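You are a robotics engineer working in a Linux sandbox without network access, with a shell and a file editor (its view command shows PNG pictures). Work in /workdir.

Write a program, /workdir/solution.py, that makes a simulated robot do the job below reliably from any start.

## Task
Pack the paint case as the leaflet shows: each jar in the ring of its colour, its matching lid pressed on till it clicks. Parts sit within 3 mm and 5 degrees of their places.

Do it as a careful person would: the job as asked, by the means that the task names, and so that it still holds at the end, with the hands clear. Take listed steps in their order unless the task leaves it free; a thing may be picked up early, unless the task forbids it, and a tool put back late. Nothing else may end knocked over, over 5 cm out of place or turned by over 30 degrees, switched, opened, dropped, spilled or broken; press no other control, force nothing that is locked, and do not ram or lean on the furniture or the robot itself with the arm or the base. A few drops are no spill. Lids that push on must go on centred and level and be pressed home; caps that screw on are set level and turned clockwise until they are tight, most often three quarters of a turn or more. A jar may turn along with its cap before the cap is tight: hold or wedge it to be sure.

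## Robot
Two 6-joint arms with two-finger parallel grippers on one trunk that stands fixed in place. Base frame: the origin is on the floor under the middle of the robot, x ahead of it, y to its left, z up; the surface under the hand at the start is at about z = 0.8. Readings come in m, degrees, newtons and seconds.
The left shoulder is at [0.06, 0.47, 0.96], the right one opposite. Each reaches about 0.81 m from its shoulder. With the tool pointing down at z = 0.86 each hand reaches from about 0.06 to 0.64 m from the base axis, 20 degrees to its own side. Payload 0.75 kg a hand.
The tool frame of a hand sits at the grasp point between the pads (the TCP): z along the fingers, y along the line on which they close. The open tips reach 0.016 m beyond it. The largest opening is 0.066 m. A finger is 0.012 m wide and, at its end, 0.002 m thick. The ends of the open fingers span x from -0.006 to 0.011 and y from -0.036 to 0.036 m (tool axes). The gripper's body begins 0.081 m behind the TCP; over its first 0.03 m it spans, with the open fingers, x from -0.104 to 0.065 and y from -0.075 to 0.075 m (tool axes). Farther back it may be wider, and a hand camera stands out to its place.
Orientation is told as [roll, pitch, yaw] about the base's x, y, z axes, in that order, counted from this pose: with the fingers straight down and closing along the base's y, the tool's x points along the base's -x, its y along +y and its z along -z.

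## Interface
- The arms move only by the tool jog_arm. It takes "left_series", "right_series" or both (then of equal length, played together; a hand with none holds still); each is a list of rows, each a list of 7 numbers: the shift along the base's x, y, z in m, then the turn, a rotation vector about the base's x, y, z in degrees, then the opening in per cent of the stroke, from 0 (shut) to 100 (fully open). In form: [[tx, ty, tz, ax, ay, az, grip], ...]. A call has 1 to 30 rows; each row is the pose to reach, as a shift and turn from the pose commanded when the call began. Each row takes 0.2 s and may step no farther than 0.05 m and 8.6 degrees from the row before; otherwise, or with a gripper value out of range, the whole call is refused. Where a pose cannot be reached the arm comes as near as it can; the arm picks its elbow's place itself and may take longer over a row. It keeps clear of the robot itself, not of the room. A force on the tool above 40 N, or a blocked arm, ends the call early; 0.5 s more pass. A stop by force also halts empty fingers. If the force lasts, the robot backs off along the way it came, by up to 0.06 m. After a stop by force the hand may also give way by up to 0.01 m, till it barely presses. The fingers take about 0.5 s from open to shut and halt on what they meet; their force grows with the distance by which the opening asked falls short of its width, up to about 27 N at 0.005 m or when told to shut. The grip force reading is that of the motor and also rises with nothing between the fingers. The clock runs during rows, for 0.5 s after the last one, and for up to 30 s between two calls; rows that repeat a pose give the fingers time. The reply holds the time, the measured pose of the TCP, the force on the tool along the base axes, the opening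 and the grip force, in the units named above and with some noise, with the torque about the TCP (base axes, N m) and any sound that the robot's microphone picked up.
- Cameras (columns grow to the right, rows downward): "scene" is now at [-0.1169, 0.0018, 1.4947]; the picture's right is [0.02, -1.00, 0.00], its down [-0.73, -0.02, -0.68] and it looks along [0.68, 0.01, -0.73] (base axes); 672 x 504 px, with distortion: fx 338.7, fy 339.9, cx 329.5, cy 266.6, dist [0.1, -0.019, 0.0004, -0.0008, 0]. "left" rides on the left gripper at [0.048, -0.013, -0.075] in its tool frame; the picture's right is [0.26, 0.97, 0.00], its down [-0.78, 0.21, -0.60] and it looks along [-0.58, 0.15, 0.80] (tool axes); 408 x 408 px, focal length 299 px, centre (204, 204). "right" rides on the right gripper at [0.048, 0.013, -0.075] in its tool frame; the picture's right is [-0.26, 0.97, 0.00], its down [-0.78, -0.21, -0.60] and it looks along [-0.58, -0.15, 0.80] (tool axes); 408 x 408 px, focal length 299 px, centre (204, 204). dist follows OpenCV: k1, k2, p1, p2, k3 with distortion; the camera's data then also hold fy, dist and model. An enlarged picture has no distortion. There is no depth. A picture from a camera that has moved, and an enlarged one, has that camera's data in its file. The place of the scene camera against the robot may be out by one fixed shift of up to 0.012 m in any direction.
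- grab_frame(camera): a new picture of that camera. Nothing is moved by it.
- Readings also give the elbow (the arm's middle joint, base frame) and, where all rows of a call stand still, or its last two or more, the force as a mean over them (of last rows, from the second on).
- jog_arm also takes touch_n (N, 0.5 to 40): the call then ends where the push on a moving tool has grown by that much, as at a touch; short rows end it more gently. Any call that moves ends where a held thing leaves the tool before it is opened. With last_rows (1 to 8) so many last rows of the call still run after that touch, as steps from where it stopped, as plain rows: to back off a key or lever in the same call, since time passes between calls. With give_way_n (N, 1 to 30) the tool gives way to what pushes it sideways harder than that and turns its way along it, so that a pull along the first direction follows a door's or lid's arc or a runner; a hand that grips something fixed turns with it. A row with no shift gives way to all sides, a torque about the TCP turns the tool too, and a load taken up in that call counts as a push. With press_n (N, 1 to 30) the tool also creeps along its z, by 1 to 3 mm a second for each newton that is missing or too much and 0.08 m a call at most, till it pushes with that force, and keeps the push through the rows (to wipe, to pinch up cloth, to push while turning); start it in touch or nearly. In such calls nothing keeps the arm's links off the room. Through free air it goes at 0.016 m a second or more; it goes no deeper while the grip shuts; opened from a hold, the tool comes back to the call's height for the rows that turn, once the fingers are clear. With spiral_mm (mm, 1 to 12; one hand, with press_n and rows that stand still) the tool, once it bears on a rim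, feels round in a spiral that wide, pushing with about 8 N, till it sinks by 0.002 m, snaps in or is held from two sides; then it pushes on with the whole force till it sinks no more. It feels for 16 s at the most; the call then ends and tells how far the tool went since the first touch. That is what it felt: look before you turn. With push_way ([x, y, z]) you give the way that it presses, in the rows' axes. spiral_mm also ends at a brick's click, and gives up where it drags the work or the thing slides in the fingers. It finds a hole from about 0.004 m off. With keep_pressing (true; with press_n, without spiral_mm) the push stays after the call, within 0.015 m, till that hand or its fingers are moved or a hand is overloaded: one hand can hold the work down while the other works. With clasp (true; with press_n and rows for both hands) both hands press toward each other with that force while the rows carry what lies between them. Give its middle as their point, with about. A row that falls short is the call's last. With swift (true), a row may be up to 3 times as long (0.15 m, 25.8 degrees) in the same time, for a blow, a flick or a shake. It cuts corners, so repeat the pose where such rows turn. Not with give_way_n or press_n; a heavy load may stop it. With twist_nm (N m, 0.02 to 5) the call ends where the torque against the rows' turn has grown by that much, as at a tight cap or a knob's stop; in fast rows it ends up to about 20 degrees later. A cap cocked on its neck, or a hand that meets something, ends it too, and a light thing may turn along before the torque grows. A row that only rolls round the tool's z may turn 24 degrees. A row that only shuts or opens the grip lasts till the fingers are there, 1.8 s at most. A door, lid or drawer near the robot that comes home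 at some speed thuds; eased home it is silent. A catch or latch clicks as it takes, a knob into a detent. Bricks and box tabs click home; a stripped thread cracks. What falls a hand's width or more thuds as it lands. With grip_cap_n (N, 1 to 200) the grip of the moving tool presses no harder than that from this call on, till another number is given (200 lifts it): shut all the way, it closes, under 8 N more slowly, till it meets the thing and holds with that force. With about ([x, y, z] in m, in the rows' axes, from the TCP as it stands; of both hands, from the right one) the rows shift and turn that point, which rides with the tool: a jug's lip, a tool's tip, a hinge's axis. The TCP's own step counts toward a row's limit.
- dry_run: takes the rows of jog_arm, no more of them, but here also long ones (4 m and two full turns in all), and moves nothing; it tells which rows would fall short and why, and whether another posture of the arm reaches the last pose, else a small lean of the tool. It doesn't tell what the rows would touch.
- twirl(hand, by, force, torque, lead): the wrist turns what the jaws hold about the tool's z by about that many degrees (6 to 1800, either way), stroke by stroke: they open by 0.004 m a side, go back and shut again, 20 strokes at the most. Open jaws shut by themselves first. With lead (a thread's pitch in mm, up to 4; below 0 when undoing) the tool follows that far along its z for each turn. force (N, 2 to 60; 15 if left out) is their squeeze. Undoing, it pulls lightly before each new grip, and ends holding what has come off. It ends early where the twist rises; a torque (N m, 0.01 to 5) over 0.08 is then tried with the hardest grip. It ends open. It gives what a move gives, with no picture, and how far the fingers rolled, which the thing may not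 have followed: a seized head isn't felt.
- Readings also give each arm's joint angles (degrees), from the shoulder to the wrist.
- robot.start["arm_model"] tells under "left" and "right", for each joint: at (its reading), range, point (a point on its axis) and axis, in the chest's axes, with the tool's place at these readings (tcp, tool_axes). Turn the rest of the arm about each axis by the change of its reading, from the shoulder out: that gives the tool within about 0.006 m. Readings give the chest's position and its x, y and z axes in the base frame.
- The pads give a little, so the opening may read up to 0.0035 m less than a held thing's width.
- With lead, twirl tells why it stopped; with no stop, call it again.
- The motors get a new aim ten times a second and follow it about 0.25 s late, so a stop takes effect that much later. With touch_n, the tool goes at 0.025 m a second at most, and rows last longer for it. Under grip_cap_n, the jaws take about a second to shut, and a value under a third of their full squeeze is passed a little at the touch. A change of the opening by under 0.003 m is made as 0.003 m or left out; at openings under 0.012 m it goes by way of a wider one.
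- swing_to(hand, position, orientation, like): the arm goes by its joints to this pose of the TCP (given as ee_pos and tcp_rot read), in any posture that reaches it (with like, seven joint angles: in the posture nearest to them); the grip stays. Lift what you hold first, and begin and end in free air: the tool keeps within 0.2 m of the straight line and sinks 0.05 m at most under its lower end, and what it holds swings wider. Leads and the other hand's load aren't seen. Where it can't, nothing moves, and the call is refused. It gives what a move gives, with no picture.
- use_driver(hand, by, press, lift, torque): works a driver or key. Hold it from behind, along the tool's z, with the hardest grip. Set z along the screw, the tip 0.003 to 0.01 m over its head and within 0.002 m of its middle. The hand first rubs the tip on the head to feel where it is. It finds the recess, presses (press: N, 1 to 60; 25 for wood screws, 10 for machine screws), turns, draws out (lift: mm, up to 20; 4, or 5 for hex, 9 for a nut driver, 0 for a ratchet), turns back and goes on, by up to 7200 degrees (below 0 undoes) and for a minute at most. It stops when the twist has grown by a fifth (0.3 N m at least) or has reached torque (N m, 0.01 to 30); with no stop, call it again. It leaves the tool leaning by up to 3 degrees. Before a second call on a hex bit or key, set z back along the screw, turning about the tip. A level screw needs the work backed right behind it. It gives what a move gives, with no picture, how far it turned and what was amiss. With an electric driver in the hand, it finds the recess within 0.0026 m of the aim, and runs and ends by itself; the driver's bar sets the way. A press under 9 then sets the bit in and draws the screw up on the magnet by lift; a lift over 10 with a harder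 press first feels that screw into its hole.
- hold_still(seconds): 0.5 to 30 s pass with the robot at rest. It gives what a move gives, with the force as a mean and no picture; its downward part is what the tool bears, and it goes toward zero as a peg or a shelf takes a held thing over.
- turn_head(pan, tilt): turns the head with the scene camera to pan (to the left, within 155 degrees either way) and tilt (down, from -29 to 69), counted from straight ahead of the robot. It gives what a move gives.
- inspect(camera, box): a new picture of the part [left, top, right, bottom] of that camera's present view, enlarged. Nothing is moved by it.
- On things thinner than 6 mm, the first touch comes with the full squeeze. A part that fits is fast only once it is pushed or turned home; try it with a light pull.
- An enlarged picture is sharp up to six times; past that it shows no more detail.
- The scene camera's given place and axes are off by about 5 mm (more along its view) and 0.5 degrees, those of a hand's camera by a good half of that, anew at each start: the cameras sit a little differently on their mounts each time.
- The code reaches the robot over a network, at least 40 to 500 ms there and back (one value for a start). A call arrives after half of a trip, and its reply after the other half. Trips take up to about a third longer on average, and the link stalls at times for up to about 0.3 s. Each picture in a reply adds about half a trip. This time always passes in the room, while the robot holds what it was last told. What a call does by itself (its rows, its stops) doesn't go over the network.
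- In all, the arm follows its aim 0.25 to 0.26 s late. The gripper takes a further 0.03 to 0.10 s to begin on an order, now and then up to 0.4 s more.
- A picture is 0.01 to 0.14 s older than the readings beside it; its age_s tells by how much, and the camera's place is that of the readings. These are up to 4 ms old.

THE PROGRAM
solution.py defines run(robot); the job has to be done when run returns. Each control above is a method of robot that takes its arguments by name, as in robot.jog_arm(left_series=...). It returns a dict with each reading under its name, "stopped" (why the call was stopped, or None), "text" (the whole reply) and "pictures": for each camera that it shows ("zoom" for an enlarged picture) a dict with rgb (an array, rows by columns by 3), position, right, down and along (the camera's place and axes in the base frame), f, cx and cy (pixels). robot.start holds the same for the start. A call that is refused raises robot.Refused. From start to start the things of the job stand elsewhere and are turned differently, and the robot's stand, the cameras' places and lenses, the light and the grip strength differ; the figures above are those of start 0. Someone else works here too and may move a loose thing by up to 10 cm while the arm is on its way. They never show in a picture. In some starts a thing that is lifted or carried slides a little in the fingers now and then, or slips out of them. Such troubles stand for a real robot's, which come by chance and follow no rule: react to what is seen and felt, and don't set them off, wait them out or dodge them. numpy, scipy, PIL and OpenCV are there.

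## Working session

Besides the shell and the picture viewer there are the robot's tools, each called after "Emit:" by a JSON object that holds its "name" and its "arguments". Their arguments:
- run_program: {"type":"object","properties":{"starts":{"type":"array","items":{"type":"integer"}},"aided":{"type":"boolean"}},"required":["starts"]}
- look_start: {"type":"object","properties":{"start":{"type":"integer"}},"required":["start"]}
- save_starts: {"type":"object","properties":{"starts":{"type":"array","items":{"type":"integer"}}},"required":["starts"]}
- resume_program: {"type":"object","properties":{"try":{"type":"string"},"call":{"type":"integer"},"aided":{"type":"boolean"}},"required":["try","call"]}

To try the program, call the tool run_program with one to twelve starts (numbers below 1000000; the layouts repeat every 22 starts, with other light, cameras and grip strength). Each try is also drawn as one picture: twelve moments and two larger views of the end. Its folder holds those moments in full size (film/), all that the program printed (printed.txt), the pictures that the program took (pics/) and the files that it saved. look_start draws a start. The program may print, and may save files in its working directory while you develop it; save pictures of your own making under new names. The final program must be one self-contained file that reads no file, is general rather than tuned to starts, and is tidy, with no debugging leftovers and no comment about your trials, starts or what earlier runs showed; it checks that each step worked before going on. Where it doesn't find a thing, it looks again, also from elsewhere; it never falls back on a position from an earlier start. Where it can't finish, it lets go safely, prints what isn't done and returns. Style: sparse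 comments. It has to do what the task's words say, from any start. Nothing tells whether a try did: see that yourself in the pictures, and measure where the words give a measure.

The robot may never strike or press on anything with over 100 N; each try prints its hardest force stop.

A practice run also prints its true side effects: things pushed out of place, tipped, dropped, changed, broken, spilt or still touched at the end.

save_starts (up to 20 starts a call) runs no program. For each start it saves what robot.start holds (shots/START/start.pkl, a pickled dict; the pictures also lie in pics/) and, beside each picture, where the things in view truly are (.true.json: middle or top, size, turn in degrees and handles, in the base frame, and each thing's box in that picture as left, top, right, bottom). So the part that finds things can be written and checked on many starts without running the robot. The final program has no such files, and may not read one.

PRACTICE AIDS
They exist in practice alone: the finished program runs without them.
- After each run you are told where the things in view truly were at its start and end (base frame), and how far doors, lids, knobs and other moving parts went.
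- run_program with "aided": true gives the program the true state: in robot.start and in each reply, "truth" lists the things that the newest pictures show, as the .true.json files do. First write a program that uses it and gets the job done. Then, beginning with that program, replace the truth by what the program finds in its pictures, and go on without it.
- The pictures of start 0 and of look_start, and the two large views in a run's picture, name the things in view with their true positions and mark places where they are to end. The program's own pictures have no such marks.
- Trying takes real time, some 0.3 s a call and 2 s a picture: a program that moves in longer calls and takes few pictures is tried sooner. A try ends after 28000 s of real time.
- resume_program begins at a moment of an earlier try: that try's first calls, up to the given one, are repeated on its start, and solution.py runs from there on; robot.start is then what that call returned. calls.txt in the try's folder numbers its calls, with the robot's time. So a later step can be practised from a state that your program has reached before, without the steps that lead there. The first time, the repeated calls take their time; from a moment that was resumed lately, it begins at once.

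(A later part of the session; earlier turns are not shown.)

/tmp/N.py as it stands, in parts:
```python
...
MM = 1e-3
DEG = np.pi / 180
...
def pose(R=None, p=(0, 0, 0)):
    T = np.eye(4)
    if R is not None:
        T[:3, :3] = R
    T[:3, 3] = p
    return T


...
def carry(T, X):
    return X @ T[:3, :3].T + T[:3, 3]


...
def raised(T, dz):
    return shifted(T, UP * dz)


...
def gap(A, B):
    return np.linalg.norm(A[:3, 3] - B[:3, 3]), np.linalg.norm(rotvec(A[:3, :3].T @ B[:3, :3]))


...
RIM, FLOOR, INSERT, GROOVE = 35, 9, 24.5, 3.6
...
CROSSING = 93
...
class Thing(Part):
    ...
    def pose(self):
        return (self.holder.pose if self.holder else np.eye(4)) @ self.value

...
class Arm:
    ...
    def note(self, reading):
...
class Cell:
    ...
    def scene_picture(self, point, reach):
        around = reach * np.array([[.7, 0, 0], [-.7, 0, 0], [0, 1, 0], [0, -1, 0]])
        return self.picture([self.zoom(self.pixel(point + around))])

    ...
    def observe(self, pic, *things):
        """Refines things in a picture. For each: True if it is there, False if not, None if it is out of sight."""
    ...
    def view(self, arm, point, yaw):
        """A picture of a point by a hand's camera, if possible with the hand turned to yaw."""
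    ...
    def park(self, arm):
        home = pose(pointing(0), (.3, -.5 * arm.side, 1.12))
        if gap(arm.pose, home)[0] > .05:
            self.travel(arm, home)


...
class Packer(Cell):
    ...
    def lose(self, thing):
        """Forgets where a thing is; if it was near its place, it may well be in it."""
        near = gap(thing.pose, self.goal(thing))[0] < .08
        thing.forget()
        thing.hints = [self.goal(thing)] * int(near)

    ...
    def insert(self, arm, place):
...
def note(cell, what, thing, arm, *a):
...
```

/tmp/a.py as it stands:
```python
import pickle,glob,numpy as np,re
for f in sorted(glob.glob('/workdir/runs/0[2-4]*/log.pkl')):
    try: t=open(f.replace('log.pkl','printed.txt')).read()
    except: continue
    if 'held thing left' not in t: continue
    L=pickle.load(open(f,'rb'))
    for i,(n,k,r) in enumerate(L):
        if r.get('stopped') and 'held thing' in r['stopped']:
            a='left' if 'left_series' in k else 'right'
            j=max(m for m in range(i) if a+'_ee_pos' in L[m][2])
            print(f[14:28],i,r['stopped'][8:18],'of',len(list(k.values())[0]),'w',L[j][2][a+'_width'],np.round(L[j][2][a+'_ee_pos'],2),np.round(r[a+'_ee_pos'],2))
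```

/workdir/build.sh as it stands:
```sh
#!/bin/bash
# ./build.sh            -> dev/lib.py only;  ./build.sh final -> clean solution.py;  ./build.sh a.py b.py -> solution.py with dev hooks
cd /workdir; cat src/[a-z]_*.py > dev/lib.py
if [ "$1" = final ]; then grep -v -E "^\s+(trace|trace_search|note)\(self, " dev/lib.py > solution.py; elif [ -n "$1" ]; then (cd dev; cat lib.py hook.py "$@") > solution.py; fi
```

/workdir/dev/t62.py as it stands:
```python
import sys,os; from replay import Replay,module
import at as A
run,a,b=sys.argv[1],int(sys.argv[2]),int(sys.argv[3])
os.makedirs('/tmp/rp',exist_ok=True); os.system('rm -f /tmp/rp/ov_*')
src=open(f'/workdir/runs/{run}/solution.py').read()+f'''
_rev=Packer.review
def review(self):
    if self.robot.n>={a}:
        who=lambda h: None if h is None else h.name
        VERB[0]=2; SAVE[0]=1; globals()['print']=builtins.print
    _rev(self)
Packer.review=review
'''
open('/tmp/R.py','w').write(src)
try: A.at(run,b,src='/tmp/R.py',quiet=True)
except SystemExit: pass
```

View /tmp/m.jpg

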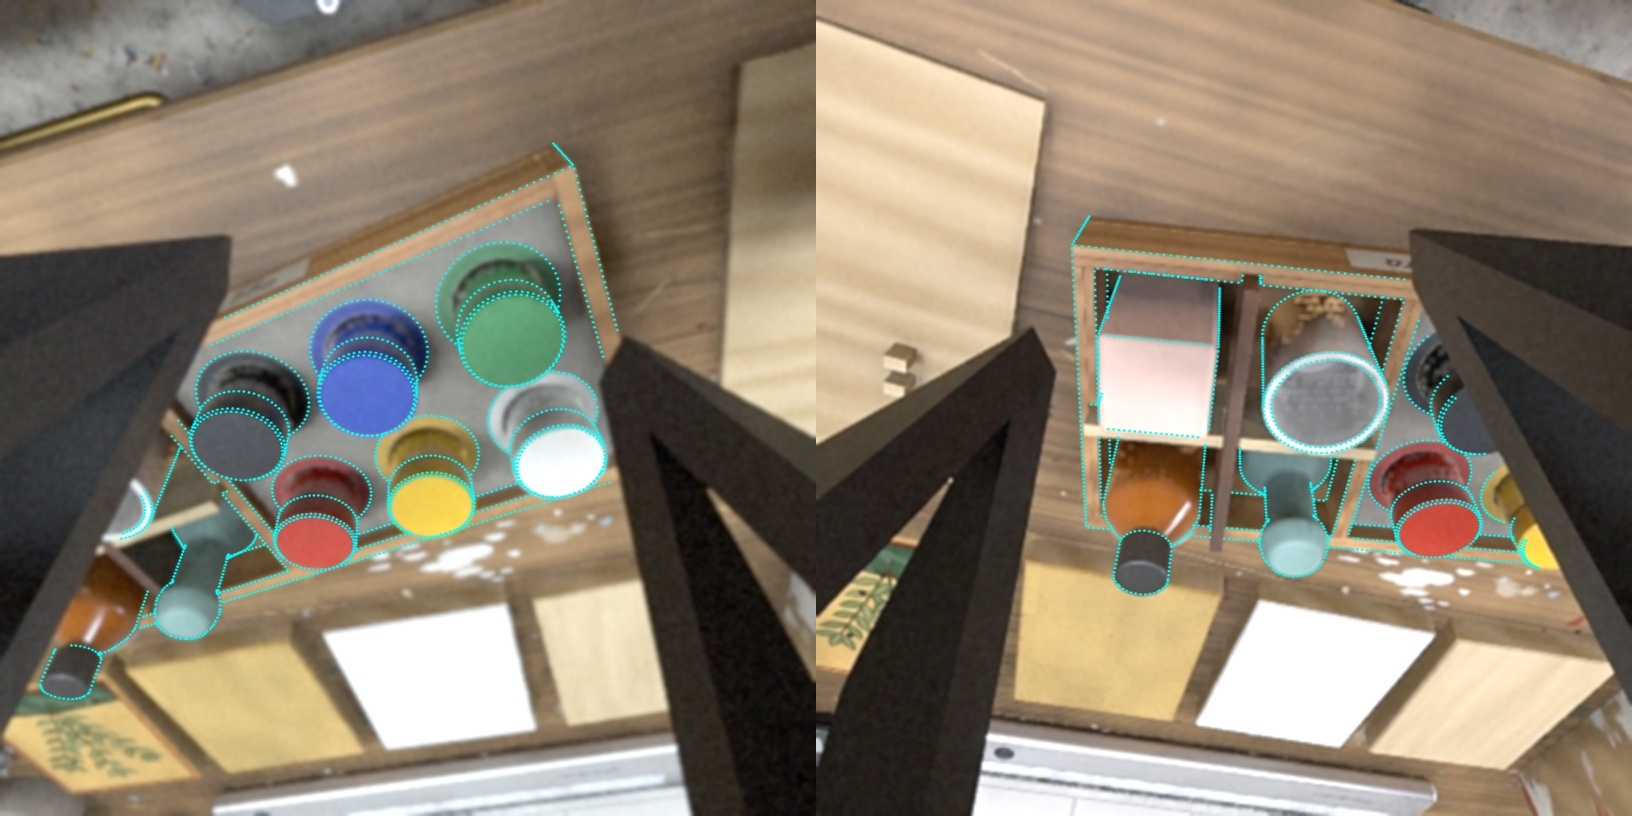

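```bash
cd /workdir && python3 - <<'EOF'
import sys; sys.path.insert(0,'/workdir/dev'); from ed import sub
sub('j','''        verdicts = [self.observe(self.scene_picture(raised(self.case.pose, .03)[:3, 3], .19), self.case, *packed)]
        for arm, u in zip(self.arms, (-62, CROSSING)):
            point = carry(self.case.pose, np.array([u, 0, RIM]) * MM)
            if any(gap(t.pose, pose(None, point))[0] < .08 for t in packed):
                verdicts.append(self.observe(self.view(arm, point, arm.side * 30 * DEG), self.case, *packed))
                self.park(arm)
        for thing, *seen in list(zip([self.case] + packed, *verdicts))[1:]:
            note(self, 'review', thing, self.arms[0])
            if False in seen and True not in seen:
                self.lose(thing)
''','''        pic = self.scene_picture(raised(self.case.pose, .03)[:3, 3], .19)
        verdicts = list(zip(packed, self.observe(pic, self.case, *packed)[1:]))
        for arm, u in zip(self.arms, (-62, CROSSING)):
            point = carry(self.case.pose, np.array([u, 0, RIM]) * MM)
            if near := [t for t in packed if gap(t.pose, pose(None, point))[0] < .08]:
                pic = self.view(arm, point, arm.side * 30 * DEG)
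                verdicts += zip(near, self.observe(pic, self.case, *near)[1:])
                self.park(arm)
        for thing in packed:
            note(self, 'review', thing, self.arms[0])
            if (thing, False) in verdicts and (thing, True) not in verdicts:
                self.lose(thing)
''')
EOF
grep -n "def gap" -A4 src/a_geom.py; grep -n "^RIM\|RIM =\|RIM," src/c_models.py | head -3; ./build.sh opt.py; cp solution.py /tmp/N.py; cp /tmp/final_049.py solution.py
cd dev; sed -i "s#src=open(f'/workdir/runs/{run}/solution.py').read()#src=open(os.environ.get('SRC') or f'/workdir/runs/{run}/solution.py').read()#" t62.py
SRC=/tmp/N.py timeout 280 python3 t62.py 050_start2042 590 605 2>&1 | grep -E "review|Not|packed|DIV|fetch"| cut -c1-170; SRC=/tmp/N.py timeout 280 python3 t62.py 050_start571 690 710 2>&1 | grep -E "review|Not|packed|DIV|fetch"| cut -c1-170
```

```text
97:def gap(A, B):
98-    return np.linalg.norm(A[:3, 3] - B[:3, 3]), np.linalg.norm(rotvec(A[:3, :3].T @ B[:3, :3]))
99-
100-
101-def aligning(a, b):
4:RIM, FLOOR, INSERT, GROOVE = 35, 9, 24.5, 3.6
  [604] review muller [ 0.66 -1.27 -0.04  0.34 -0.26  0.  ] true@604 [ 0.05 -1.29 -0.55] tilt 0
  [604] review bottle [ 0.86  0.11  0.05 -0.02  0.02  0.  ] true@604 [ 0.02  0.03 -0.1 ] tilt 0
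  [604] review soap [ 1.3  -0.22 -0.09  1.08 -0.74 -0.58] true@604 [-0.08 -0.83  0.  ] tilt 0
  [604] review cup [-0.21 -0.1   0.65 -0.16 -0.11  0.  ] true@604 [-0.72 -0.02  0.5 ] tilt 0
  [604] review yellow lid [-0.6  -0.74  1.31  2.58 -1.09  0.  ] true@604 [-0.68 -0.36 -0.3 ] tilt 0
  [604] review red lid [ 0.23  0.26  0.6  -0.1   0.22  0.  ] true@604 [-0.26 -0.14 -0.3 ] tilt 0
  [604] review green lid [-0.49 -0.07  0.59  3.88 -1.62  0.  ] 
  [604] review blue lid [-0.17 -0.02  0.57  2.98  0.31  0.  ] 
  [604] review white lid [-0.21 -0.91  1.81  2.98 -2.03  0.  ] true@604 [-0.91  0.05 -0.3 ] tilt 0
  [604] review black lid [ 0.11  0.49  0.75 -0.98 -0.11  0.  ] 
The case is packed.
  [704] review muller [ 0.15 -1.04  0.03  0.31 -0.08  0.  ] true@704 [ 0.61 -1.09 -0.55] tilt 0
  [704] review bottle [ 0.47  0.15  0.03  0.22 -0.2   0.  ] true@704 [ 0.66  0.83 -0.1 ] tilt 0
  [704] review soap [-0.41 -0.35  0.53  0.54 -0.19 -0.  ] true@704 [-0.58  0.84 -0.  ] tilt 0
  [704] review cup [-0.02  0.6   0.48 -0.21 -0.02  0.  ] true@704 [0.41 0.91 0.5 ] tilt 0
  [704] review yellow lid [-0.42 -0.85  0.97  2.96 -0.43  0.  ] true@704 [-0.49  0.25 -0.3 ] tilt 0
  [704] review red lid [-0.76 -0.34  0.83 -0.25  0.1   0.  ] true@704 [ 0.08  0.74 -0.3 ] tilt 0
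  [704] review green lid [ 0.18 -0.91  1.22  0.87  1.26  0.  ] 
  [704] review blue lid [-0.19 -0.26  1.23 -0.52 -0.4   0.  ] 
  [704] review white lid [ 0.11 -1.43  2.04  0.43  0.04  0.  ] true@704 [ 0.2  -0.51 -0.3 ] tilt 0
  [704] review black lid [-0.59 -0.21  0.76 -0.32  0.15  0.  ] 
The case is packed.
```

```bash
cd /workdir && ./build.sh final && python3 dev/unused.py; grep -n -E "trace|note\(self, '|truth|pickle|open\(" solution.py | head; cp solution.py /tmp/final_051.py; rm -rf /tmp/src_051; cp -r src /tmp/src_051
```

```text
unused def run
stored never loaded set()
undefined set()
long [] lines 2337
33:    sine, cosine = np.linalg.norm(v), (np.trace(R) - 1) / 2
```

Emit:
{"name": "run_program", "arguments": {"starts": [2044,2045,2046,2047,2048,2049,2050,2051,2052,2053,2054,2064]}}

```text
start 2044: the program ran to its end; ended at 1264 s after 643 calls; force stops 0; side effects: none; picture: runs/051_start2044/film.png
truly, at the start (base frame, m): beech paint case middle [0.35, -0.101, 0.817], turned -89.0 degrees; white pigment jar middle [0.374, 0.295, 0.831], turned -86.0 degrees; yellow pigment jar middle [0.45, 0.229, 0.831], turned -86.0 degrees; red pigment jar middle [0.461, 0.382, 0.831], turned -174.0 degrees; green pigment jar middle [0.472, 0.128, 0.831], turned 91.0 degrees; blue pigment jar middle [0.384, 0.381, 0.831], turned 18.0 degrees; black pigment jar middle [0.471, 0.289, 0.831], turned 133.0 degrees; pale divider middle [0.419, -0.393, 0.828], turned -91.0 degrees; dark divider middle [0.469, -0.395, 0.828], turned -91.0 degrees; teal stone muller middle [0.287, -0.443, 0.844], turned -106.0 degrees; brown binder bottle middle [0.309, -0.31, 0.851], turned 40.0 degrees; white mixing cup middle [0.286, -0.533, 0.836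], turned 3.0 degrees; pink brush soap middle [0.371, -0.443, 0.837], turned -172.0 degrees; white jar lid middle [0.299, 0.362, 0.814], turned -86.0 degrees; yellow jar lid middle [0.302, 0.195, 0.814], turned -76.0 degrees; red jar lid middle [0.386, 0.152, 0.814], turned -86.0 degrees
truly, at the end (base frame, m): beech paint case middle [0.35, -0.101, 0.817], turned -89.0 degrees; white pigment jar middle [0.38, 0.021, 0.832], turned -125.0 degrees; yellow pigment jar middle [0.381, -0.038, 0.832], turned -115.0 degrees; red pigment jar middle [0.382, -0.095, 0.832], turned 99.0 degrees; green pigment jar middle [0.316, 0.019, 0.832], turned 62.0 degrees; blue pigment jar middle [0.317, -0.039, 0.832], turned -22.0 degrees; black pigment jar middle [0.318, -0.097, 0.832], turned 56.0 degrees; pale divider middle [0.352, -0.194, 0.829], turned 91.0 degrees; dark divider middle [0.352, -0.194, 0.829], turned -179.0 degrees; teal stone muller middle [0.387, -0.162, 0.845], turned -75.0 degrees; brown binder bottle middle [0.388, -0.224, 0.852], turned 51.0 degrees; white mixing cup middle [0.316, -0.163, 0.837], turned -46.0 degrees; pink brush soap middle [0.317, -0.225, 0.838], turned -89.0 degrees; white jar lid middle [0.38, 0.021, 0.852], turned -34.0 degrees; yellow jar lid middle [0.381, -0.038, 0.852], turned -13.0 degrees; red jar lid middle [0.382, -0.095, 0.852], turned 11.0 degrees
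the left arm was stopped: stopped in row 10 (left hand): the held thing left the tool; the commanded pose is now the measured one
the white jar is not where it was
The case is packed.

start 2045: the program ran to its end; ended at 2415 s after 534 calls; force stops 0; side effects: pc top on the floor; picture: runs/051_start2045/film.png
truly, at the start (base frame, m): beech paint case middle [0.396, 0.06, 0.817], turned -89.0 degrees; white pigment jar middle [0.366, 0.313, 0.831], turned -95.0 degrees; yellow pigment jar middle [0.439, 0.36, 0.831], turned -25.0 degrees; red pigment jar middle [0.455, 0.495, 0.831], turned -44.0 degrees; green pigment jar middle [0.42, 0.288, 0.831], turned -86.0 degrees; blue pigment jar middle [0.393, 0.53, 0.831], turned 77.0 degrees; black pigment jar middle [0.444, 0.416, 0.831], turned -176.0 degrees; pale divider middle [0.392, -0.241, 0.828], turned -88.0 degrees; dark divider middle [0.442, -0.24, 0.828], turned -88.0 degrees; teal stone muller middle [0.391, -0.367, 0.844], turned 86.0 degrees; brown binder bottle middle [0.328, -0.213, 0.851], turned -31.0 degrees; white mixing cup middle [0.315, -0.364, 0.836], turned -88.0 degrees; pink brush soap middle [0.248, -0.348, 0.834], turned -87.0 degrees; white jar lid middle [0.327, 0.554, 0.812], turned 100.0 degrees; yellow jar lid middle [0.299, 0.366, 0.814], turned -102.0 degrees; red jar lid middle [0.356, 0.257, 0.814], turned -89.0 degrees
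truly, at the end (base frame, m): beech paint case middle [0.396, 0.06, 0.817], turned -89.0 degrees; white pigment jar middle [0.366, 0.313, 0.831], turned -95.0 degrees; yellow pigment jar middle [0.439, 0.36, 0.831], turned -25.0 degrees; red pigment jar middle [0.455, 0.495, 0.831], turned -44.0 degrees; green pigment jar middle [0.42, 0.288, 0.831], turned -86.0 degrees; blue pigment jar middle [0.393, 0.53, 0.831], turned 77.0 degrees; black pigment jar middle [0.444, 0.416, 0.831], turned -176.0 degrees; pale divider middle [0.397, -0.034, 0.829], turned -89.0 degrees; dark divider middle [0.087, 0.308, 0.003], turned 114.0 degrees; teal stone muller middle [0.39, -0.367, 0.844], turned 86.0 degrees; brown binder bottle middle [0.328, -0.213, 0.851], turned -31.0 degrees; white mixing cup middle [0.315, -0.364, 0.836], turned -88.0 degrees; pink brush soap middle [0.248, -0.348, 0.834], turned -87.0 degrees; white jar lid middle [0.327, 0.554, 0.812], turned 100.0 degrees; yellow jar lid middle [0.299, 0.366, 0.814], turned -102.0 degrees; red jar lid middle [0.356, 0.257, 0.814], turned -89.0 degrees
row 1 steps farther than a row can; nothing moved
the left camera does not show the dark divider
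the left camera does not show the dark divider
the dark divider has slipped from the fingers
the dark divider was not found
the dark divider was not found
the dark divider was not found
the dark divider was not found
the dark divider was not found
the dark divider was not found
the dark divider was not found
the dark divider was not found
the dark divider was not found
the dark divider was not found
Not done: dark divider, muller, bottle, cup, soap, white jar, yellow jar, red jar, green jar, blue jar, black jar, white lid, yellow lid, red lid, green lid, blue lid, black lid

start 2046: the program ran to its end; ended at 1218 s after 667 calls; force stops 0; side effects: none; picture: runs/051_start2046/film.png
truly, at the start (base frame, m): beech paint case middle [0.47, -0.001, 0.817], turned -96.0 degrees; white pigment jar middle [0.47, 0.384, 0.831], turned -90.0 degrees; yellow pigment jar middle [0.57, 0.323, 0.831], turned -31.0 degrees; red pigment jar middle [0.54, 0.456, 0.831], turned -90.0 degrees; green pigment jar middle [0.603, 0.256, 0.826], turned 166.0 degrees; blue pigment jar middle [0.481, 0.487, 0.831], turned 134.0 degrees; black pigment jar middle [0.526, 0.388, 0.831], turned 139.0 degrees; pale divider middle [0.5, -0.275, 0.828], turned -90.0 degrees; dark divider middle [0.55, -0.275, 0.828], turned -90.0 degrees; teal stone muller middle [0.522, -0.451, 0.841], turned 79.0 degrees; brown binder bottle middle [0.37, -0.243, 0.851], turned -89.0 degrees; white mixing cup middle [0.454, -0.394, 0.836], turned 92.0 degrees; pink brush soap middle [0.459, -0.274, 0.837], turned 171.0 degrees; white jar lid middle [0.395, 0.502, 0.812], turned 68.0 degrees; yellow jar lid middle [0.392, 0.363, 0.814], turned 127.0 degrees; red jar lid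 middle [0.47, 0.24, 0.814], turned -90.0 degrees
truly, at the end (base frame, m): beech paint case middle [0.47, -0.001, 0.817], turned -96.0 degrees; white pigment jar middle [0.514, 0.116, 0.832], turned -126.0 degrees; yellow pigment jar middle [0.508, 0.058, 0.832], turned -58.0 degrees; red pigment jar middle [0.502, 0.001, 0.832], turned -110.0 degrees; green pigment jar middle [0.45, 0.122, 0.832], turned 63.0 degrees; blue pigment jar middle [0.444, 0.065, 0.832], turned 87.0 degrees; black pigment jar middle [0.438, 0.007, 0.832], turned 113.0 degrees; pale divider middle [0.46, -0.093, 0.829], turned -96.0 degrees; dark divider middle [0.46, -0.093, 0.829], turned 174.0 degrees; teal stone muller middle [0.498, -0.066, 0.845], turned 175.0 degrees; brown binder bottle middle [0.493, -0.128, 0.852], turned -75.0 degrees; white mixing cup middle [0.428, -0.059, 0.837], turned 129.0 degrees; pink brush soap middle [0.423, -0.121, 0.838], turned -96.0 degrees; white jar lid middle [0.514, 0.116, 0.852], turned -57.0 degrees; yellow jar lid middle [0.508, 0.058, 0.852], turned 58.0 degrees; red jar lid middle [0.502, 0.001, 0.852], turned -148.0 degrees
The case is packed.

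start 2047: the program ran to its end; ended at 807 s after 586 calls; force stops 0; side effects: none; picture: runs/051_start2047/film.png
truly, at the start (base frame, m): beech paint case middle [0.421, 0.057, 0.817], turned -94.0 degrees; white pigment jar middle [0.411, 0.435, 0.831], turned -87.0 degrees; yellow pigment jar middle [0.503, 0.333, 0.831], turned -81.0 degrees; red pigment jar middle [0.506, 0.522, 0.831], turned -4.0 degrees; green pigment jar middle [0.54, 0.268, 0.827], turned 81.0 degrees; blue pigment jar middle [0.407, 0.507, 0.831], turned -87.0 degrees; black pigment jar middle [0.475, 0.418, 0.831], turned 8.0 degrees; pale divider middle [0.45, -0.225, 0.828], turned -90.0 degrees; dark divider middle [0.5, -0.225, 0.828], turned -90.0 degrees; teal stone muller middle [0.509, -0.402, 0.84], turned -107.0 degrees; brown binder bottle middle [0.328, -0.218, 0.851], turned -86.0 degrees; white mixing cup middle [0.351, -0.356, 0.836], turned 56.0 degrees; pink brush soap middle [0.385, -0.243, 0.837], turned 1.0 degrees; white jar lid middle [0.316, 0.504, 0.814], turned 3.0 degrees; yellow jar lid middle [0.345, 0.359, 0.814], turned -87.0 degrees; red jar lid middle [0.418, 0.291, 0.814], turned -87.0 degrees
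truly, at the end (base frame, m): beech paint case middle [0.421, 0.057, 0.817], turned -94.0 degrees; white pigment jar middle [0.461, 0.175, 0.832], turned -132.0 degrees; yellow pigment jar middle [0.457, 0.116, 0.832], turned -116.0 degrees; red pigment jar middle [0.453, 0.059, 0.832], turned -49.0 degrees; green pigment jar middle [0.398, 0.179, 0.832], turned 24.0 degrees; blue pigment jar middle [0.394, 0.121, 0.832], turned -141.0 degrees; black pigment jar middle [0.39, 0.064, 0.832], turned -37.0 degrees; pale divider middle [0.414, -0.036, 0.829], turned -94.0 degrees; dark divider middle [0.414, -0.036, 0.829], turned 176.0 degrees; teal stone muller middle [0.451, -0.009, 0.845], turned 39.0 degrees; brown binder bottle middle [0.446, -0.069, 0.852], turned -91.0 degrees; white mixing cup middle [0.381, -0.004, 0.837], turned 81.0 degrees; pink brush soap middle [0.377, -0.064, 0.838], turned 86.0 degrees; white jar lid middle [0.461, 0.175, 0.852], turned -51.0 degrees; yellow jar lid middle [0.457, 0.116, 0.852], turned -122.0 degrees; red jar lid middle [0.453, 0.059, 0.852], turned -92.0 degrees
The case is packed.

start 2048: the program ran to its end; ended at 1161 s after 665 calls; force stops 0; side effects: none; picture: runs/051_start2048/film.png
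truly, at the start (base frame, m): beech paint case middle [0.356, -0.051, 0.817], turned -101.0 degrees; white pigment jar middle [0.37, 0.334, 0.831], turned -90.0 degrees; yellow pigment jar middle [0.469, 0.249, 0.831], turned 169.0 degrees; red pigment jar middle [0.46, 0.401, 0.831], turned 55.0 degrees; green pigment jar middle [0.471, 0.189, 0.831], turned -150.0 degrees; blue pigment jar middle [0.37, 0.406, 0.831], turned -90.0 degrees; black pigment jar middle [0.44, 0.334, 0.831], turned -90.0 degrees; pale divider middle [0.422, -0.348, 0.828], turned -91.0 degrees; dark divider middle [0.472, -0.349, 0.828], turned -91.0 degrees; teal stone muller middle [0.372, -0.454, 0.844], turned -49.0 degrees; brown binder bottle middle [0.368, -0.264, 0.851], turned -91.0 degrees; white mixing cup middle [0.237, -0.311, 0.822], turned -101.0 degrees; pink brush soap middle [0.294, -0.466, 0.837], turned 36.0 degrees; white jar lid middle [0.296, 0.446, 0.814], turned 162.0 degrees; yellow jar lid middle [0.3, 0.262, 0.814], turned -90.0 degrees; red jar lid middle [0.37, 0.19, 0.814], turned -90.0 degrees
truly, at the end (base frame, m): beech paint case middle [0.356, -0.051, 0.817], turned -101.0 degrees; white pigment jar middle [0.41, 0.062, 0.832], turned -130.0 degrees; yellow pigment jar middle [0.399, 0.005, 0.832], turned 147.0 degrees; red pigment jar middle [0.388, -0.052, 0.832], turned 23.0 degrees; green pigment jar middle [0.347, 0.074, 0.832], turned -170.0 degrees; blue pigment jar middle [0.336, 0.017, 0.832], turned -141.0 degrees; black pigment jar middle [0.325, -0.04, 0.832], turned -132.0 degrees; pale divider middle [0.339, -0.142, 0.829], turned -100.0 degrees; dark divider middle [0.338, -0.142, 0.829], turned 169.0 degrees; teal stone muller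 middle [0.378, -0.117, 0.845], turned 1.0 degrees; brown binder bottle middle [0.367, -0.178, 0.852], turned -81.0 degrees; white mixing cup middle [0.31, -0.105, 0.837], turned -8.0 degrees; pink brush soap middle [0.299, -0.166, 0.838], turned 79.0 degrees; white jar lid middle [0.41, 0.062, 0.852], turned 26.0 degrees; yellow jar lid middle [0.399, 0.005, 0.852], turned -35.0 degrees; red jar lid middle [0.388, -0.052, 0.852], turned -32.0 degrees
The case is packed.

start 2049: the program ran to its end; ended at 1201 s after 740 calls; force stops 0; side effects: none; picture: runs/051_start2049/film.png
truly, at the start (base frame, m): beech paint case middle [0.478, 0.053, 0.817], turned -88.0 degrees; white pigment jar middle [0.478, 0.424, 0.831], turned -141.0 degrees; yellow pigment jar middle [0.613, 0.362, 0.818], turned 93.0 degrees; red pigment jar middle [0.547, 0.54, 0.831], turned -70.0 degrees; green pigment jar middle [0.54, 0.29, 0.831], turned -90.0 degrees; blue pigment jar middle [0.473, 0.525, 0.831], turned -102.0 degrees; black pigment jar middle [0.613, 0.45, 0.818], turned -87.0 degrees; pale divider middle [0.494, -0.233, 0.828], turned -85.0 degrees; dark divider middle [0.544, -0.229, 0.828], turned -85.0 degrees; teal stone muller middle [0.526, -0.356, 0.844], turned -85.0 degrees; brown binder bottle middle [0.431, -0.158, 0.851], turned -37.0 degrees; white mixing cup middle [0.356, -0.365, 0.832], turned -43.0 degrees; pink brush soap middle [0.35, -0.271, 0.834], turned -83.0 degrees; white jar lid middle [0.384, 0.501, 0.814], turned 24.0 degrees; yellow jar lid middle [0.373, 0.373, 0.814], turned -93.0 degrees; red jar lid middle [0.441, 0.303, 0.814], turned -110.0 degrees
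truly, at the end (base frame, m): beech paint case middle [0.478, 0.053, 0.817], turned -88.0 degrees; white pigment jar middle [0.505, 0.175, 0.832], turned -180.0 degrees; yellow pigment jar middle [0.507, 0.117, 0.832], turned 127.0 degrees; red pigment jar middle [0.51, 0.059, 0.832], turned -127.0 degrees; green pigment jar middle [0.442, 0.173, 0.832], turned -120.0 degrees; blue pigment jar middle [0.444, 0.115, 0.832], turned -150.0 degrees; black pigment jar middle [0.446, 0.057, 0.832], turned -8.0 degrees; pale divider middle [0.481, -0.04, 0.829], turned -88.0 degrees; dark divider middle [0.481, -0.039, 0.829], turned -178.0 degrees; teal stone muller middle [0.515, -0.008, 0.845], turned -23.0 degrees; brown binder bottle middle [0.519, -0.069, 0.852], turned -36.0 degrees; white mixing cup middle [0.444, -0.01, 0.837], turned -141.0 degrees; pink brush soap middle [0.448, -0.073, 0.838], turned -178.0 degrees; white jar lid middle [0.505, 0.175, 0.852], turned -23.0 degrees; yellow jar lid middle [0.507, 0.117, 0.852], turned -147.0 degrees; red jar lid middle [0.51, 0.059, 0.852], turned -56.0 degrees
The case is packed.

start 2050: the program ran to its end; ended at 980 s after 656 calls; force stops 0; side effects: none; picture: runs/051_start2050/film.png
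truly, at the start (base frame, m): beech paint case middle [0.516, -0.08, 0.817], turned -90.0 degrees; white pigment jar middle [0.535, 0.335, 0.831], turned -91.0 degrees; yellow pigment jar middle [0.603, 0.261, 0.831], turned -91.0 degrees; red pigment jar middle [0.607, 0.405, 0.831], turned -91.0 degrees; green pigment jar middle [0.629, 0.19, 0.831], turned 133.0 degrees; blue pigment jar middle [0.537, 0.407, 0.831], turned -91.0 degrees; black pigment jar middle [0.632, 0.325, 0.831], turned -22.0 degrees; pale divider middle [0.569, -0.356, 0.828], turned -90.0 degrees; dark divider middle [0.619, -0.356, 0.828], turned -90.0 degrees; teal stone muller middle [0.45, -0.405, 0.844], turned 137.0 degrees; brown binder bottle middle [0.489, -0.306, 0.851], turned -90.0 degrees; white mixing cup middle [0.401, -0.52, 0.828], turned -103.0 degrees; pink brush soap middle [0.525, -0.39, 0.837], turned -148.0 degrees; white jar lid middle [0.43, 0.406, 0.813], turned 166.0 degrees; yellow jar lid middle [0.463, 0.265, 0.814], turned -91.0 degrees; red jar lid middle [0.531, 0.191, 0.814], turned -91.0 degrees
truly, at the end (base frame, m): beech paint case middle [0.516, -0.08, 0.817], turned -90.0 degrees; white pigment jar middle [0.548, 0.041, 0.832], turned -92.0 degrees; yellow pigment jar middle [0.548, -0.017, 0.832], turned -151.0 degrees; red pigment jar middle [0.548, -0.076, 0.832], turned -71.0 degrees; green pigment jar middle [0.485, 0.04, 0.832], turned 114.0 degrees; blue pigment jar middle [0.484, -0.017, 0.832], turned -102.0 degrees; black pigment jar middle [0.484, -0.075, 0.832], turned -92.0 degrees; pale divider middle [0.516, -0.173, 0.829], turned 90.0 degrees; dark divider middle [0.516, -0.173, 0.829], turned -180.0 degrees; teal stone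 muller middle [0.55, -0.142, 0.845], turned 157.0 degrees; brown binder bottle middle [0.55, -0.203, 0.852], turned -79.0 degrees; white mixing cup middle [0.481, -0.142, 0.837], turned -72.0 degrees; pink brush soap middle [0.481, -0.204, 0.838], turned -90.0 degrees; white jar lid middle [0.548, 0.041, 0.852], turned -84.0 degrees; yellow jar lid middle [0.548, -0.017, 0.852], turned -21.0 degrees; red jar lid middle [0.548, -0.076, 0.852], turned -93.0 degrees
The case is packed.

start 2051: the program ran to its end; ended at 1026 s after 649 calls; force stops 0; side effects: none; picture: runs/051_start2051/film.png
truly, at the start (base frame, m): beech paint case middle [0.45, 0.058, 0.817], turned -96.0 degrees; white pigment jar middle [0.42, 0.434, 0.831], turned -90.0 degrees; yellow pigment jar middle [0.49, 0.362, 0.831], turned -90.0 degrees; red pigment jar middle [0.539, 0.546, 0.827], turned 118.0 degrees; green pigment jar middle [0.49, 0.29, 0.831], turned -90.0 degrees; blue pigment jar middle [0.441, 0.493, 0.831], turned 20.0 degrees; black pigment jar middle [0.521, 0.426, 0.831], turned 171.0 degrees; pale divider middle [0.436, -0.231, 0.828], turned -90.0 degrees; dark divider middle [0.486, -0.231, 0.828], turned -90.0 degrees; teal stone muller middle [0.502, -0.385, 0.844], turned 135.0 degrees; brown binder bottle middle [0.341, -0.165, 0.851], turned 175.0 degrees; white mixing cup middle [0.355, -0.386, 0.836], turned 107.0 degrees; pink brush soap middle [0.394, -0.238, 0.837], turned -179.0 degrees; white jar lid middle [0.321, 0.543, 0.811], turned 171.0 degrees; yellow jar lid middle [0.331, 0.369, 0.814], turned -156.0 degrees; red jar lid middle [0.42, 0.29, 0.814], turned -90.0 degrees
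truly, at the end (base frame, m): beech paint case middle [0.45, 0.058, 0.817], turned -96.0 degrees; white pigment jar middle [0.493, 0.174, 0.832], turned -135.0 degrees; yellow pigment jar middle [0.487, 0.116, 0.832], turned -116.0 degrees; red pigment jar middle [0.482, 0.059, 0.832], turned 74.0 degrees; green pigment jar middle [0.429, 0.181, 0.832], turned -127.0 degrees; blue pigment jar middle [0.424, 0.123, 0.832], turned -27.0 degrees; black pigment jar middle [0.418, 0.065, 0.832], turned 105.0 degrees; pale divider middle [0.44, -0.035, 0.829], turned 84.0 degrees; dark divider middle [0.44, -0.035, 0.829], turned 174.0 degrees; teal stone muller middle [0.477, -0.008, 0.845], turned -171.0 degrees; brown binder bottle middle [0.473, -0.071, 0.852], turned 179.0 degrees; white mixing cup middle [0.409, -0.002, 0.837], turned 121.0 degrees; pink brush soap middle [0.402, -0.062, 0.838], turned 174.0 degrees; white jar lid middle [0.493, 0.174, 0.852], turned -86.0 degrees; yellow jar lid middle [0.487, 0.116, 0.852], turned -83.0 degrees; red jar lid middle [0.482, 0.059, 0.852], turned -147.0 degrees
the soap is not where it was
The case is packed.

start 2052: the program ran to its end; ended at 851 s after 609 calls; force stops 0; side effects: none; picture: runs/051_start2052/film.png
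truly, at the start (base frame, m): beech paint case middle [0.38, 0.01, 0.817], turned -90.0 degrees; white pigment jar middle [0.37, 0.384, 0.831], turned -90.0 degrees; yellow pigment jar middle [0.44, 0.312, 0.831], turned -90.0 degrees; red pigment jar middle [0.463, 0.51, 0.827], turned -144.0 degrees; green pigment jar middle [0.49, 0.424, 0.827], turned -78.0 degrees; blue pigment jar middle [0.342, 0.461, 0.831], turned -49.0 degrees; black pigment jar middle [0.43, 0.41, 0.831], turned -5.0 degrees; pale divider middle [0.4, -0.275, 0.828], turned -90.0 degrees; dark divider middle [0.45, -0.275, 0.828], turned -90.0 degrees; teal stone muller middle [0.438, -0.403, 0.844], turned 67.0 degrees; brown binder bottle middle [0.33, -0.198, 0.851], turned 144.0 degrees; white mixing cup middle [0.3, -0.432, 0.836], turned -67.0 degrees; pink brush soap middle [0.307, -0.299, 0.837], turned 11.0 degrees; white jar lid middle [0.264, 0.452, 0.813], turned 54.0 degrees; yellow jar lid middle [0.293, 0.323, 0.814], turned 106.0 degrees; red jar lid middle [0.311, 0.217, 0.814], turned 81.0 degrees
truly, at the end (base frame, m): beech paint case middle [0.38, 0.01, 0.817], turned -90.0 degrees; white pigment jar middle [0.412, 0.13, 0.832], turned -129.0 degrees; yellow pigment jar middle [0.413, 0.072, 0.832], turned -119.0 degrees; red pigment jar middle [0.412, 0.015, 0.832], turned 86.0 degrees; green pigment jar middle [0.347, 0.13, 0.832], turned -127.0 degrees; blue pigment jar middle [0.348, 0.072, 0.832], turned -101.0 degrees; black pigment jar middle [0.348, 0.015, 0.832], turned -55.0 degrees; pale divider middle [0.38, -0.084, 0.829], turned -90.0 degrees; dark divider middle [0.38, -0.083, 0.829], turned -180.0 degrees; teal stone muller middle [0.415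, -0.053, 0.845], turned 107.0 degrees; brown binder bottle middle [0.415, -0.115, 0.852], turned 144.0 degrees; white mixing cup middle [0.344, -0.052, 0.837], turned -17.0 degrees; pink brush soap middle [0.345, -0.113, 0.838], turned 90.0 degrees; white jar lid middle [0.412, 0.13, 0.852], turned 68.0 degrees; yellow jar lid middle [0.413, 0.072, 0.852], turned 96.0 degrees; red jar lid middle [0.412, 0.015, 0.852], turned 42.0 degrees
the red lid is not where it was
The case is packed.

start 2053: the program ran to its end; ended at 973 s after 677 calls; force stops 0; side effects: none; picture: runs/051_start2053/film.png
truly, at the start (base frame, m): beech paint case middle [0.409, 0.054, 0.817], turned -82.0 degrees; white pigment jar middle [0.37, 0.434, 0.831], turned -90.0 degrees; yellow pigment jar middle [0.471, 0.354, 0.831], turned 161.0 degrees; red pigment jar middle [0.431, 0.522, 0.831], turned -128.0 degrees; green pigment jar middle [0.513, 0.277, 0.818], turned 94.0 degrees; blue pigment jar middle [0.337, 0.526, 0.831], turned -68.0 degrees; black pigment jar middle [0.466, 0.414, 0.831], turned 8.0 degrees; pale divider middle [0.4, -0.225, 0.828], turned -90.0 degrees; dark divider middle [0.45, -0.225, 0.828], turned -90.0 degrees; teal stone muller middle [0.388, -0.4, 0.841], turned -124.0 degrees; brown binder bottle middle [0.351, -0.176, 0.851], turned -1.0 degrees; white mixing cup middle [0.282, -0.355, 0.836], turned -109.0 degrees; pink brush soap middle [0.288, -0.249, 0.837], turned 142.0 degrees; white jar lid middle [0.267, 0.538, 0.812], turned 76.0 degrees; yellow jar lid middle [0.3, 0.362, 0.814], turned -90.0 degrees; red jar lid middle [0.37, 0.29, 0.814], turned -90.0 degrees
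truly, at the end (base frame, m): beech paint case middle [0.409, 0.054, 0.817], turned -82.0 degrees; white pigment jar middle [0.423, 0.178, 0.832], turned -122.0 degrees; yellow pigment jar middle [0.431, 0.121, 0.832], turned 88.0 degrees; red pigment jar middle [0.439, 0.063, 0.832], turned -179.0 degrees; green pigment jar middle [0.36, 0.169, 0.832], turned 54.0 degrees; blue pigment jar middle [0.369, 0.112, 0.832], turned -130.0 degrees; black pigment jar middle [0.376, 0.055, 0.832], turned -35.0 degrees; pale divider middle [0.421, -0.038, 0.829], turned -82.0 degrees; dark divider middle [0.421, -0.038, 0.829], turned -172.0 degrees; teal stone muller middle [0.452, -0.004, 0.845], turned 84.0 degrees; brown binder bottle middle [0.461, -0.063, 0.852], turned 7.0 degrees; white mixing cup middle [0.383, -0.012, 0.837], turned -70.0 degrees; pink brush soap middle [0.391, -0.073, 0.838], turned -172.0 degrees; white jar lid middle [0.423, 0.178, 0.852], turned 53.0 degrees; yellow jar lid middle [0.431, 0.121, 0.852], turned -121.0 degrees; red jar lid middle [0.439, 0.063, 0.852], turned -82.0 degrees
the right arm was stopped: stopped in row 10 (right hand): the held thing left the tool; the commanded pose is now the measured one
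The case is packed.

start 2054: the program ran to its end; ended at 942 s after 630 calls; force stops 0; side effects: none; picture: runs/051_start2054/film.png
truly, at the start (base frame, m): beech paint case middle [0.38, 0.01, 0.817], turned -90.0 degrees; white pigment jar middle [0.357, 0.364, 0.831], turned 26.0 degrees; yellow pigment jar middle [0.44, 0.312, 0.831], turned -90.0 degrees; red pigment jar middle [0.427, 0.456, 0.831], turned -90.0 degrees; green pigment jar middle [0.445, 0.206, 0.831], turned -70.0 degrees; blue pigment jar middle [0.37, 0.456, 0.831], turned -90.0 degrees; black pigment jar middle [0.427, 0.399, 0.831], turned -92.0 degrees; pale divider middle [0.388, -0.263, 0.828], turned -86.0 degrees; dark divider middle [0.438, -0.259, 0.828], turned -86.0 degrees; teal stone muller middle [0.458, -0.401, 0.844], turned 155.0 degrees; brown binder bottle middle [0.321, -0.235, 0.851], turned 92.0 degrees; white mixing cup middle [0.276, -0.381, 0.836], turned 82.0 degrees; pink brush soap middle [0.311, -0.303, 0.837], turned -86.0 degrees; white jar lid middle [0.306, 0.482, 0.814], turned -165.0 degrees; yellow jar lid middle [0.3, 0.312, 0.814], turned -90.0 degrees; red jar lid middle [0.376, 0.222, 0.814], turned -167.0 degrees
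truly, at the end (base frame, m): beech paint case middle [0.38, 0.01, 0.817], turned -90.0 degrees; white pigment jar middle [0.412, 0.13, 0.832], turned -4.0 degrees; yellow pigment jar middle [0.412, 0.073, 0.832], turned -121.0 degrees; red pigment jar middle [0.412, 0.015, 0.832], turned -124.0 degrees; green pigment jar middle [0.348, 0.13, 0.832], turned -90.0 degrees; blue pigment jar middle [0.349, 0.072, 0.832], turned -140.0 degrees; black pigment jar middle [0.348, 0.014, 0.832], turned -7.0 degrees; pale divider middle [0.38, -0.084, 0.829], turned -90.0 degrees; dark divider middle [0.38, -0.084, 0.829], turned 180.0 degrees; teal stone muller middle [0.415, -0.052, 0.845], turned -164.0 degrees; brown binder bottle middle [0.415, -0.114, 0.852], turned 82.0 degrees; white mixing cup middle [0.345, -0.052, 0.837], turned 121.0 degrees; pink brush soap middle [0.345, -0.113, 0.838], turned 0.0 degrees; white jar lid middle [0.412, 0.13, 0.852], turned 144.0 degrees; yellow jar lid middle [0.412, 0.073, 0.852], turned -110.0 degrees; red jar lid middle [0.412, 0.015, 0.852], turned 144.0 degrees
the black jar is not where it was
The case is packed.

start 2064: the program ran to its end; ended at 822 s after 572 calls; force stops 0; side effects: none; picture: runs/051_start2064/film.png
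truly, at the start (base frame, m): beech paint case middle [0.378, -0.009, 0.817], turned -81.0 degrees; white pigment jar middle [0.37, 0.384, 0.831], turned -90.0 degrees; yellow pigment jar middle [0.44, 0.312, 0.831], turned -90.0 degrees; red pigment jar middle [0.44, 0.456, 0.831], turned -90.0 degrees; green pigment jar middle [0.455, 0.238, 0.831], turned 154.0 degrees; blue pigment jar middle [0.37, 0.456, 0.831], turned -90.0 degrees; black pigment jar middle [0.457, 0.375, 0.831], turned -173.0 degrees; pale divider middle [0.416, -0.297, 0.828], turned -94.0 degrees; dark divider middle [0.466, -0.3, 0.828], turned -94.0 degrees; teal stone muller middle [0.388, -0.425, 0.844], turned -80.0 degrees; brown binder bottle middle [0.363, -0.226, 0.851], turned -18.0 degrees; white mixing cup middle [0.293, -0.376, 0.836], turned -167.0 degrees; pink brush soap middle [0.27, -0.299, 0.834], turned 169.0 degrees; white jar lid middle [0.308, 0.463, 0.814], turned -125.0 degrees; yellow jar lid middle [0.256, 0.312, 0.811], turned 157.0 degrees; red jar lid middle [0.378, 0.2, 0.814], turned -97.0 degrees
truly, at the end (base frame, m): beech paint case middle [0.378, -0.009, 0.817], turned -81.0 degrees; white pigment jar middle [0.39, 0.115, 0.832], turned -122.0 degrees; yellow pigment jar middle [0.399, 0.059, 0.832], turned -113.0 degrees; red pigment jar middle [0.409, 0.001, 0.832], turned -170.0 degrees; green pigment jar middle [0.327, 0.105, 0.832], turned 133.0 degrees; blue pigment jar middle [0.336, 0.048, 0.832], turned -139.0 degrees; black pigment jar middle [0.345, -0.009, 0.832], turned 149.0 degrees; pale divider middle [0.393, -0.101, 0.829], turned -80.0 degrees; dark divider middle [0.392, -0.1, 0.829], turned -171.0 degrees; teal stone muller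 middle [0.421, -0.065, 0.845], turned -30.0 degrees; brown binder bottle middle [0.432, -0.126, 0.852], turned -9.0 degrees; white mixing cup middle [0.354, -0.076, 0.837], turned -107.0 degrees; pink brush soap middle [0.363, -0.137, 0.838], turned -81.0 degrees; white jar lid middle [0.39, 0.115, 0.852], turned -178.0 degrees; yellow jar lid middle [0.399, 0.059, 0.852], turned -163.0 degrees; red jar lid middle [0.409, 0.001, 0.852], turned -71.0 degrees
The case is packed.
```

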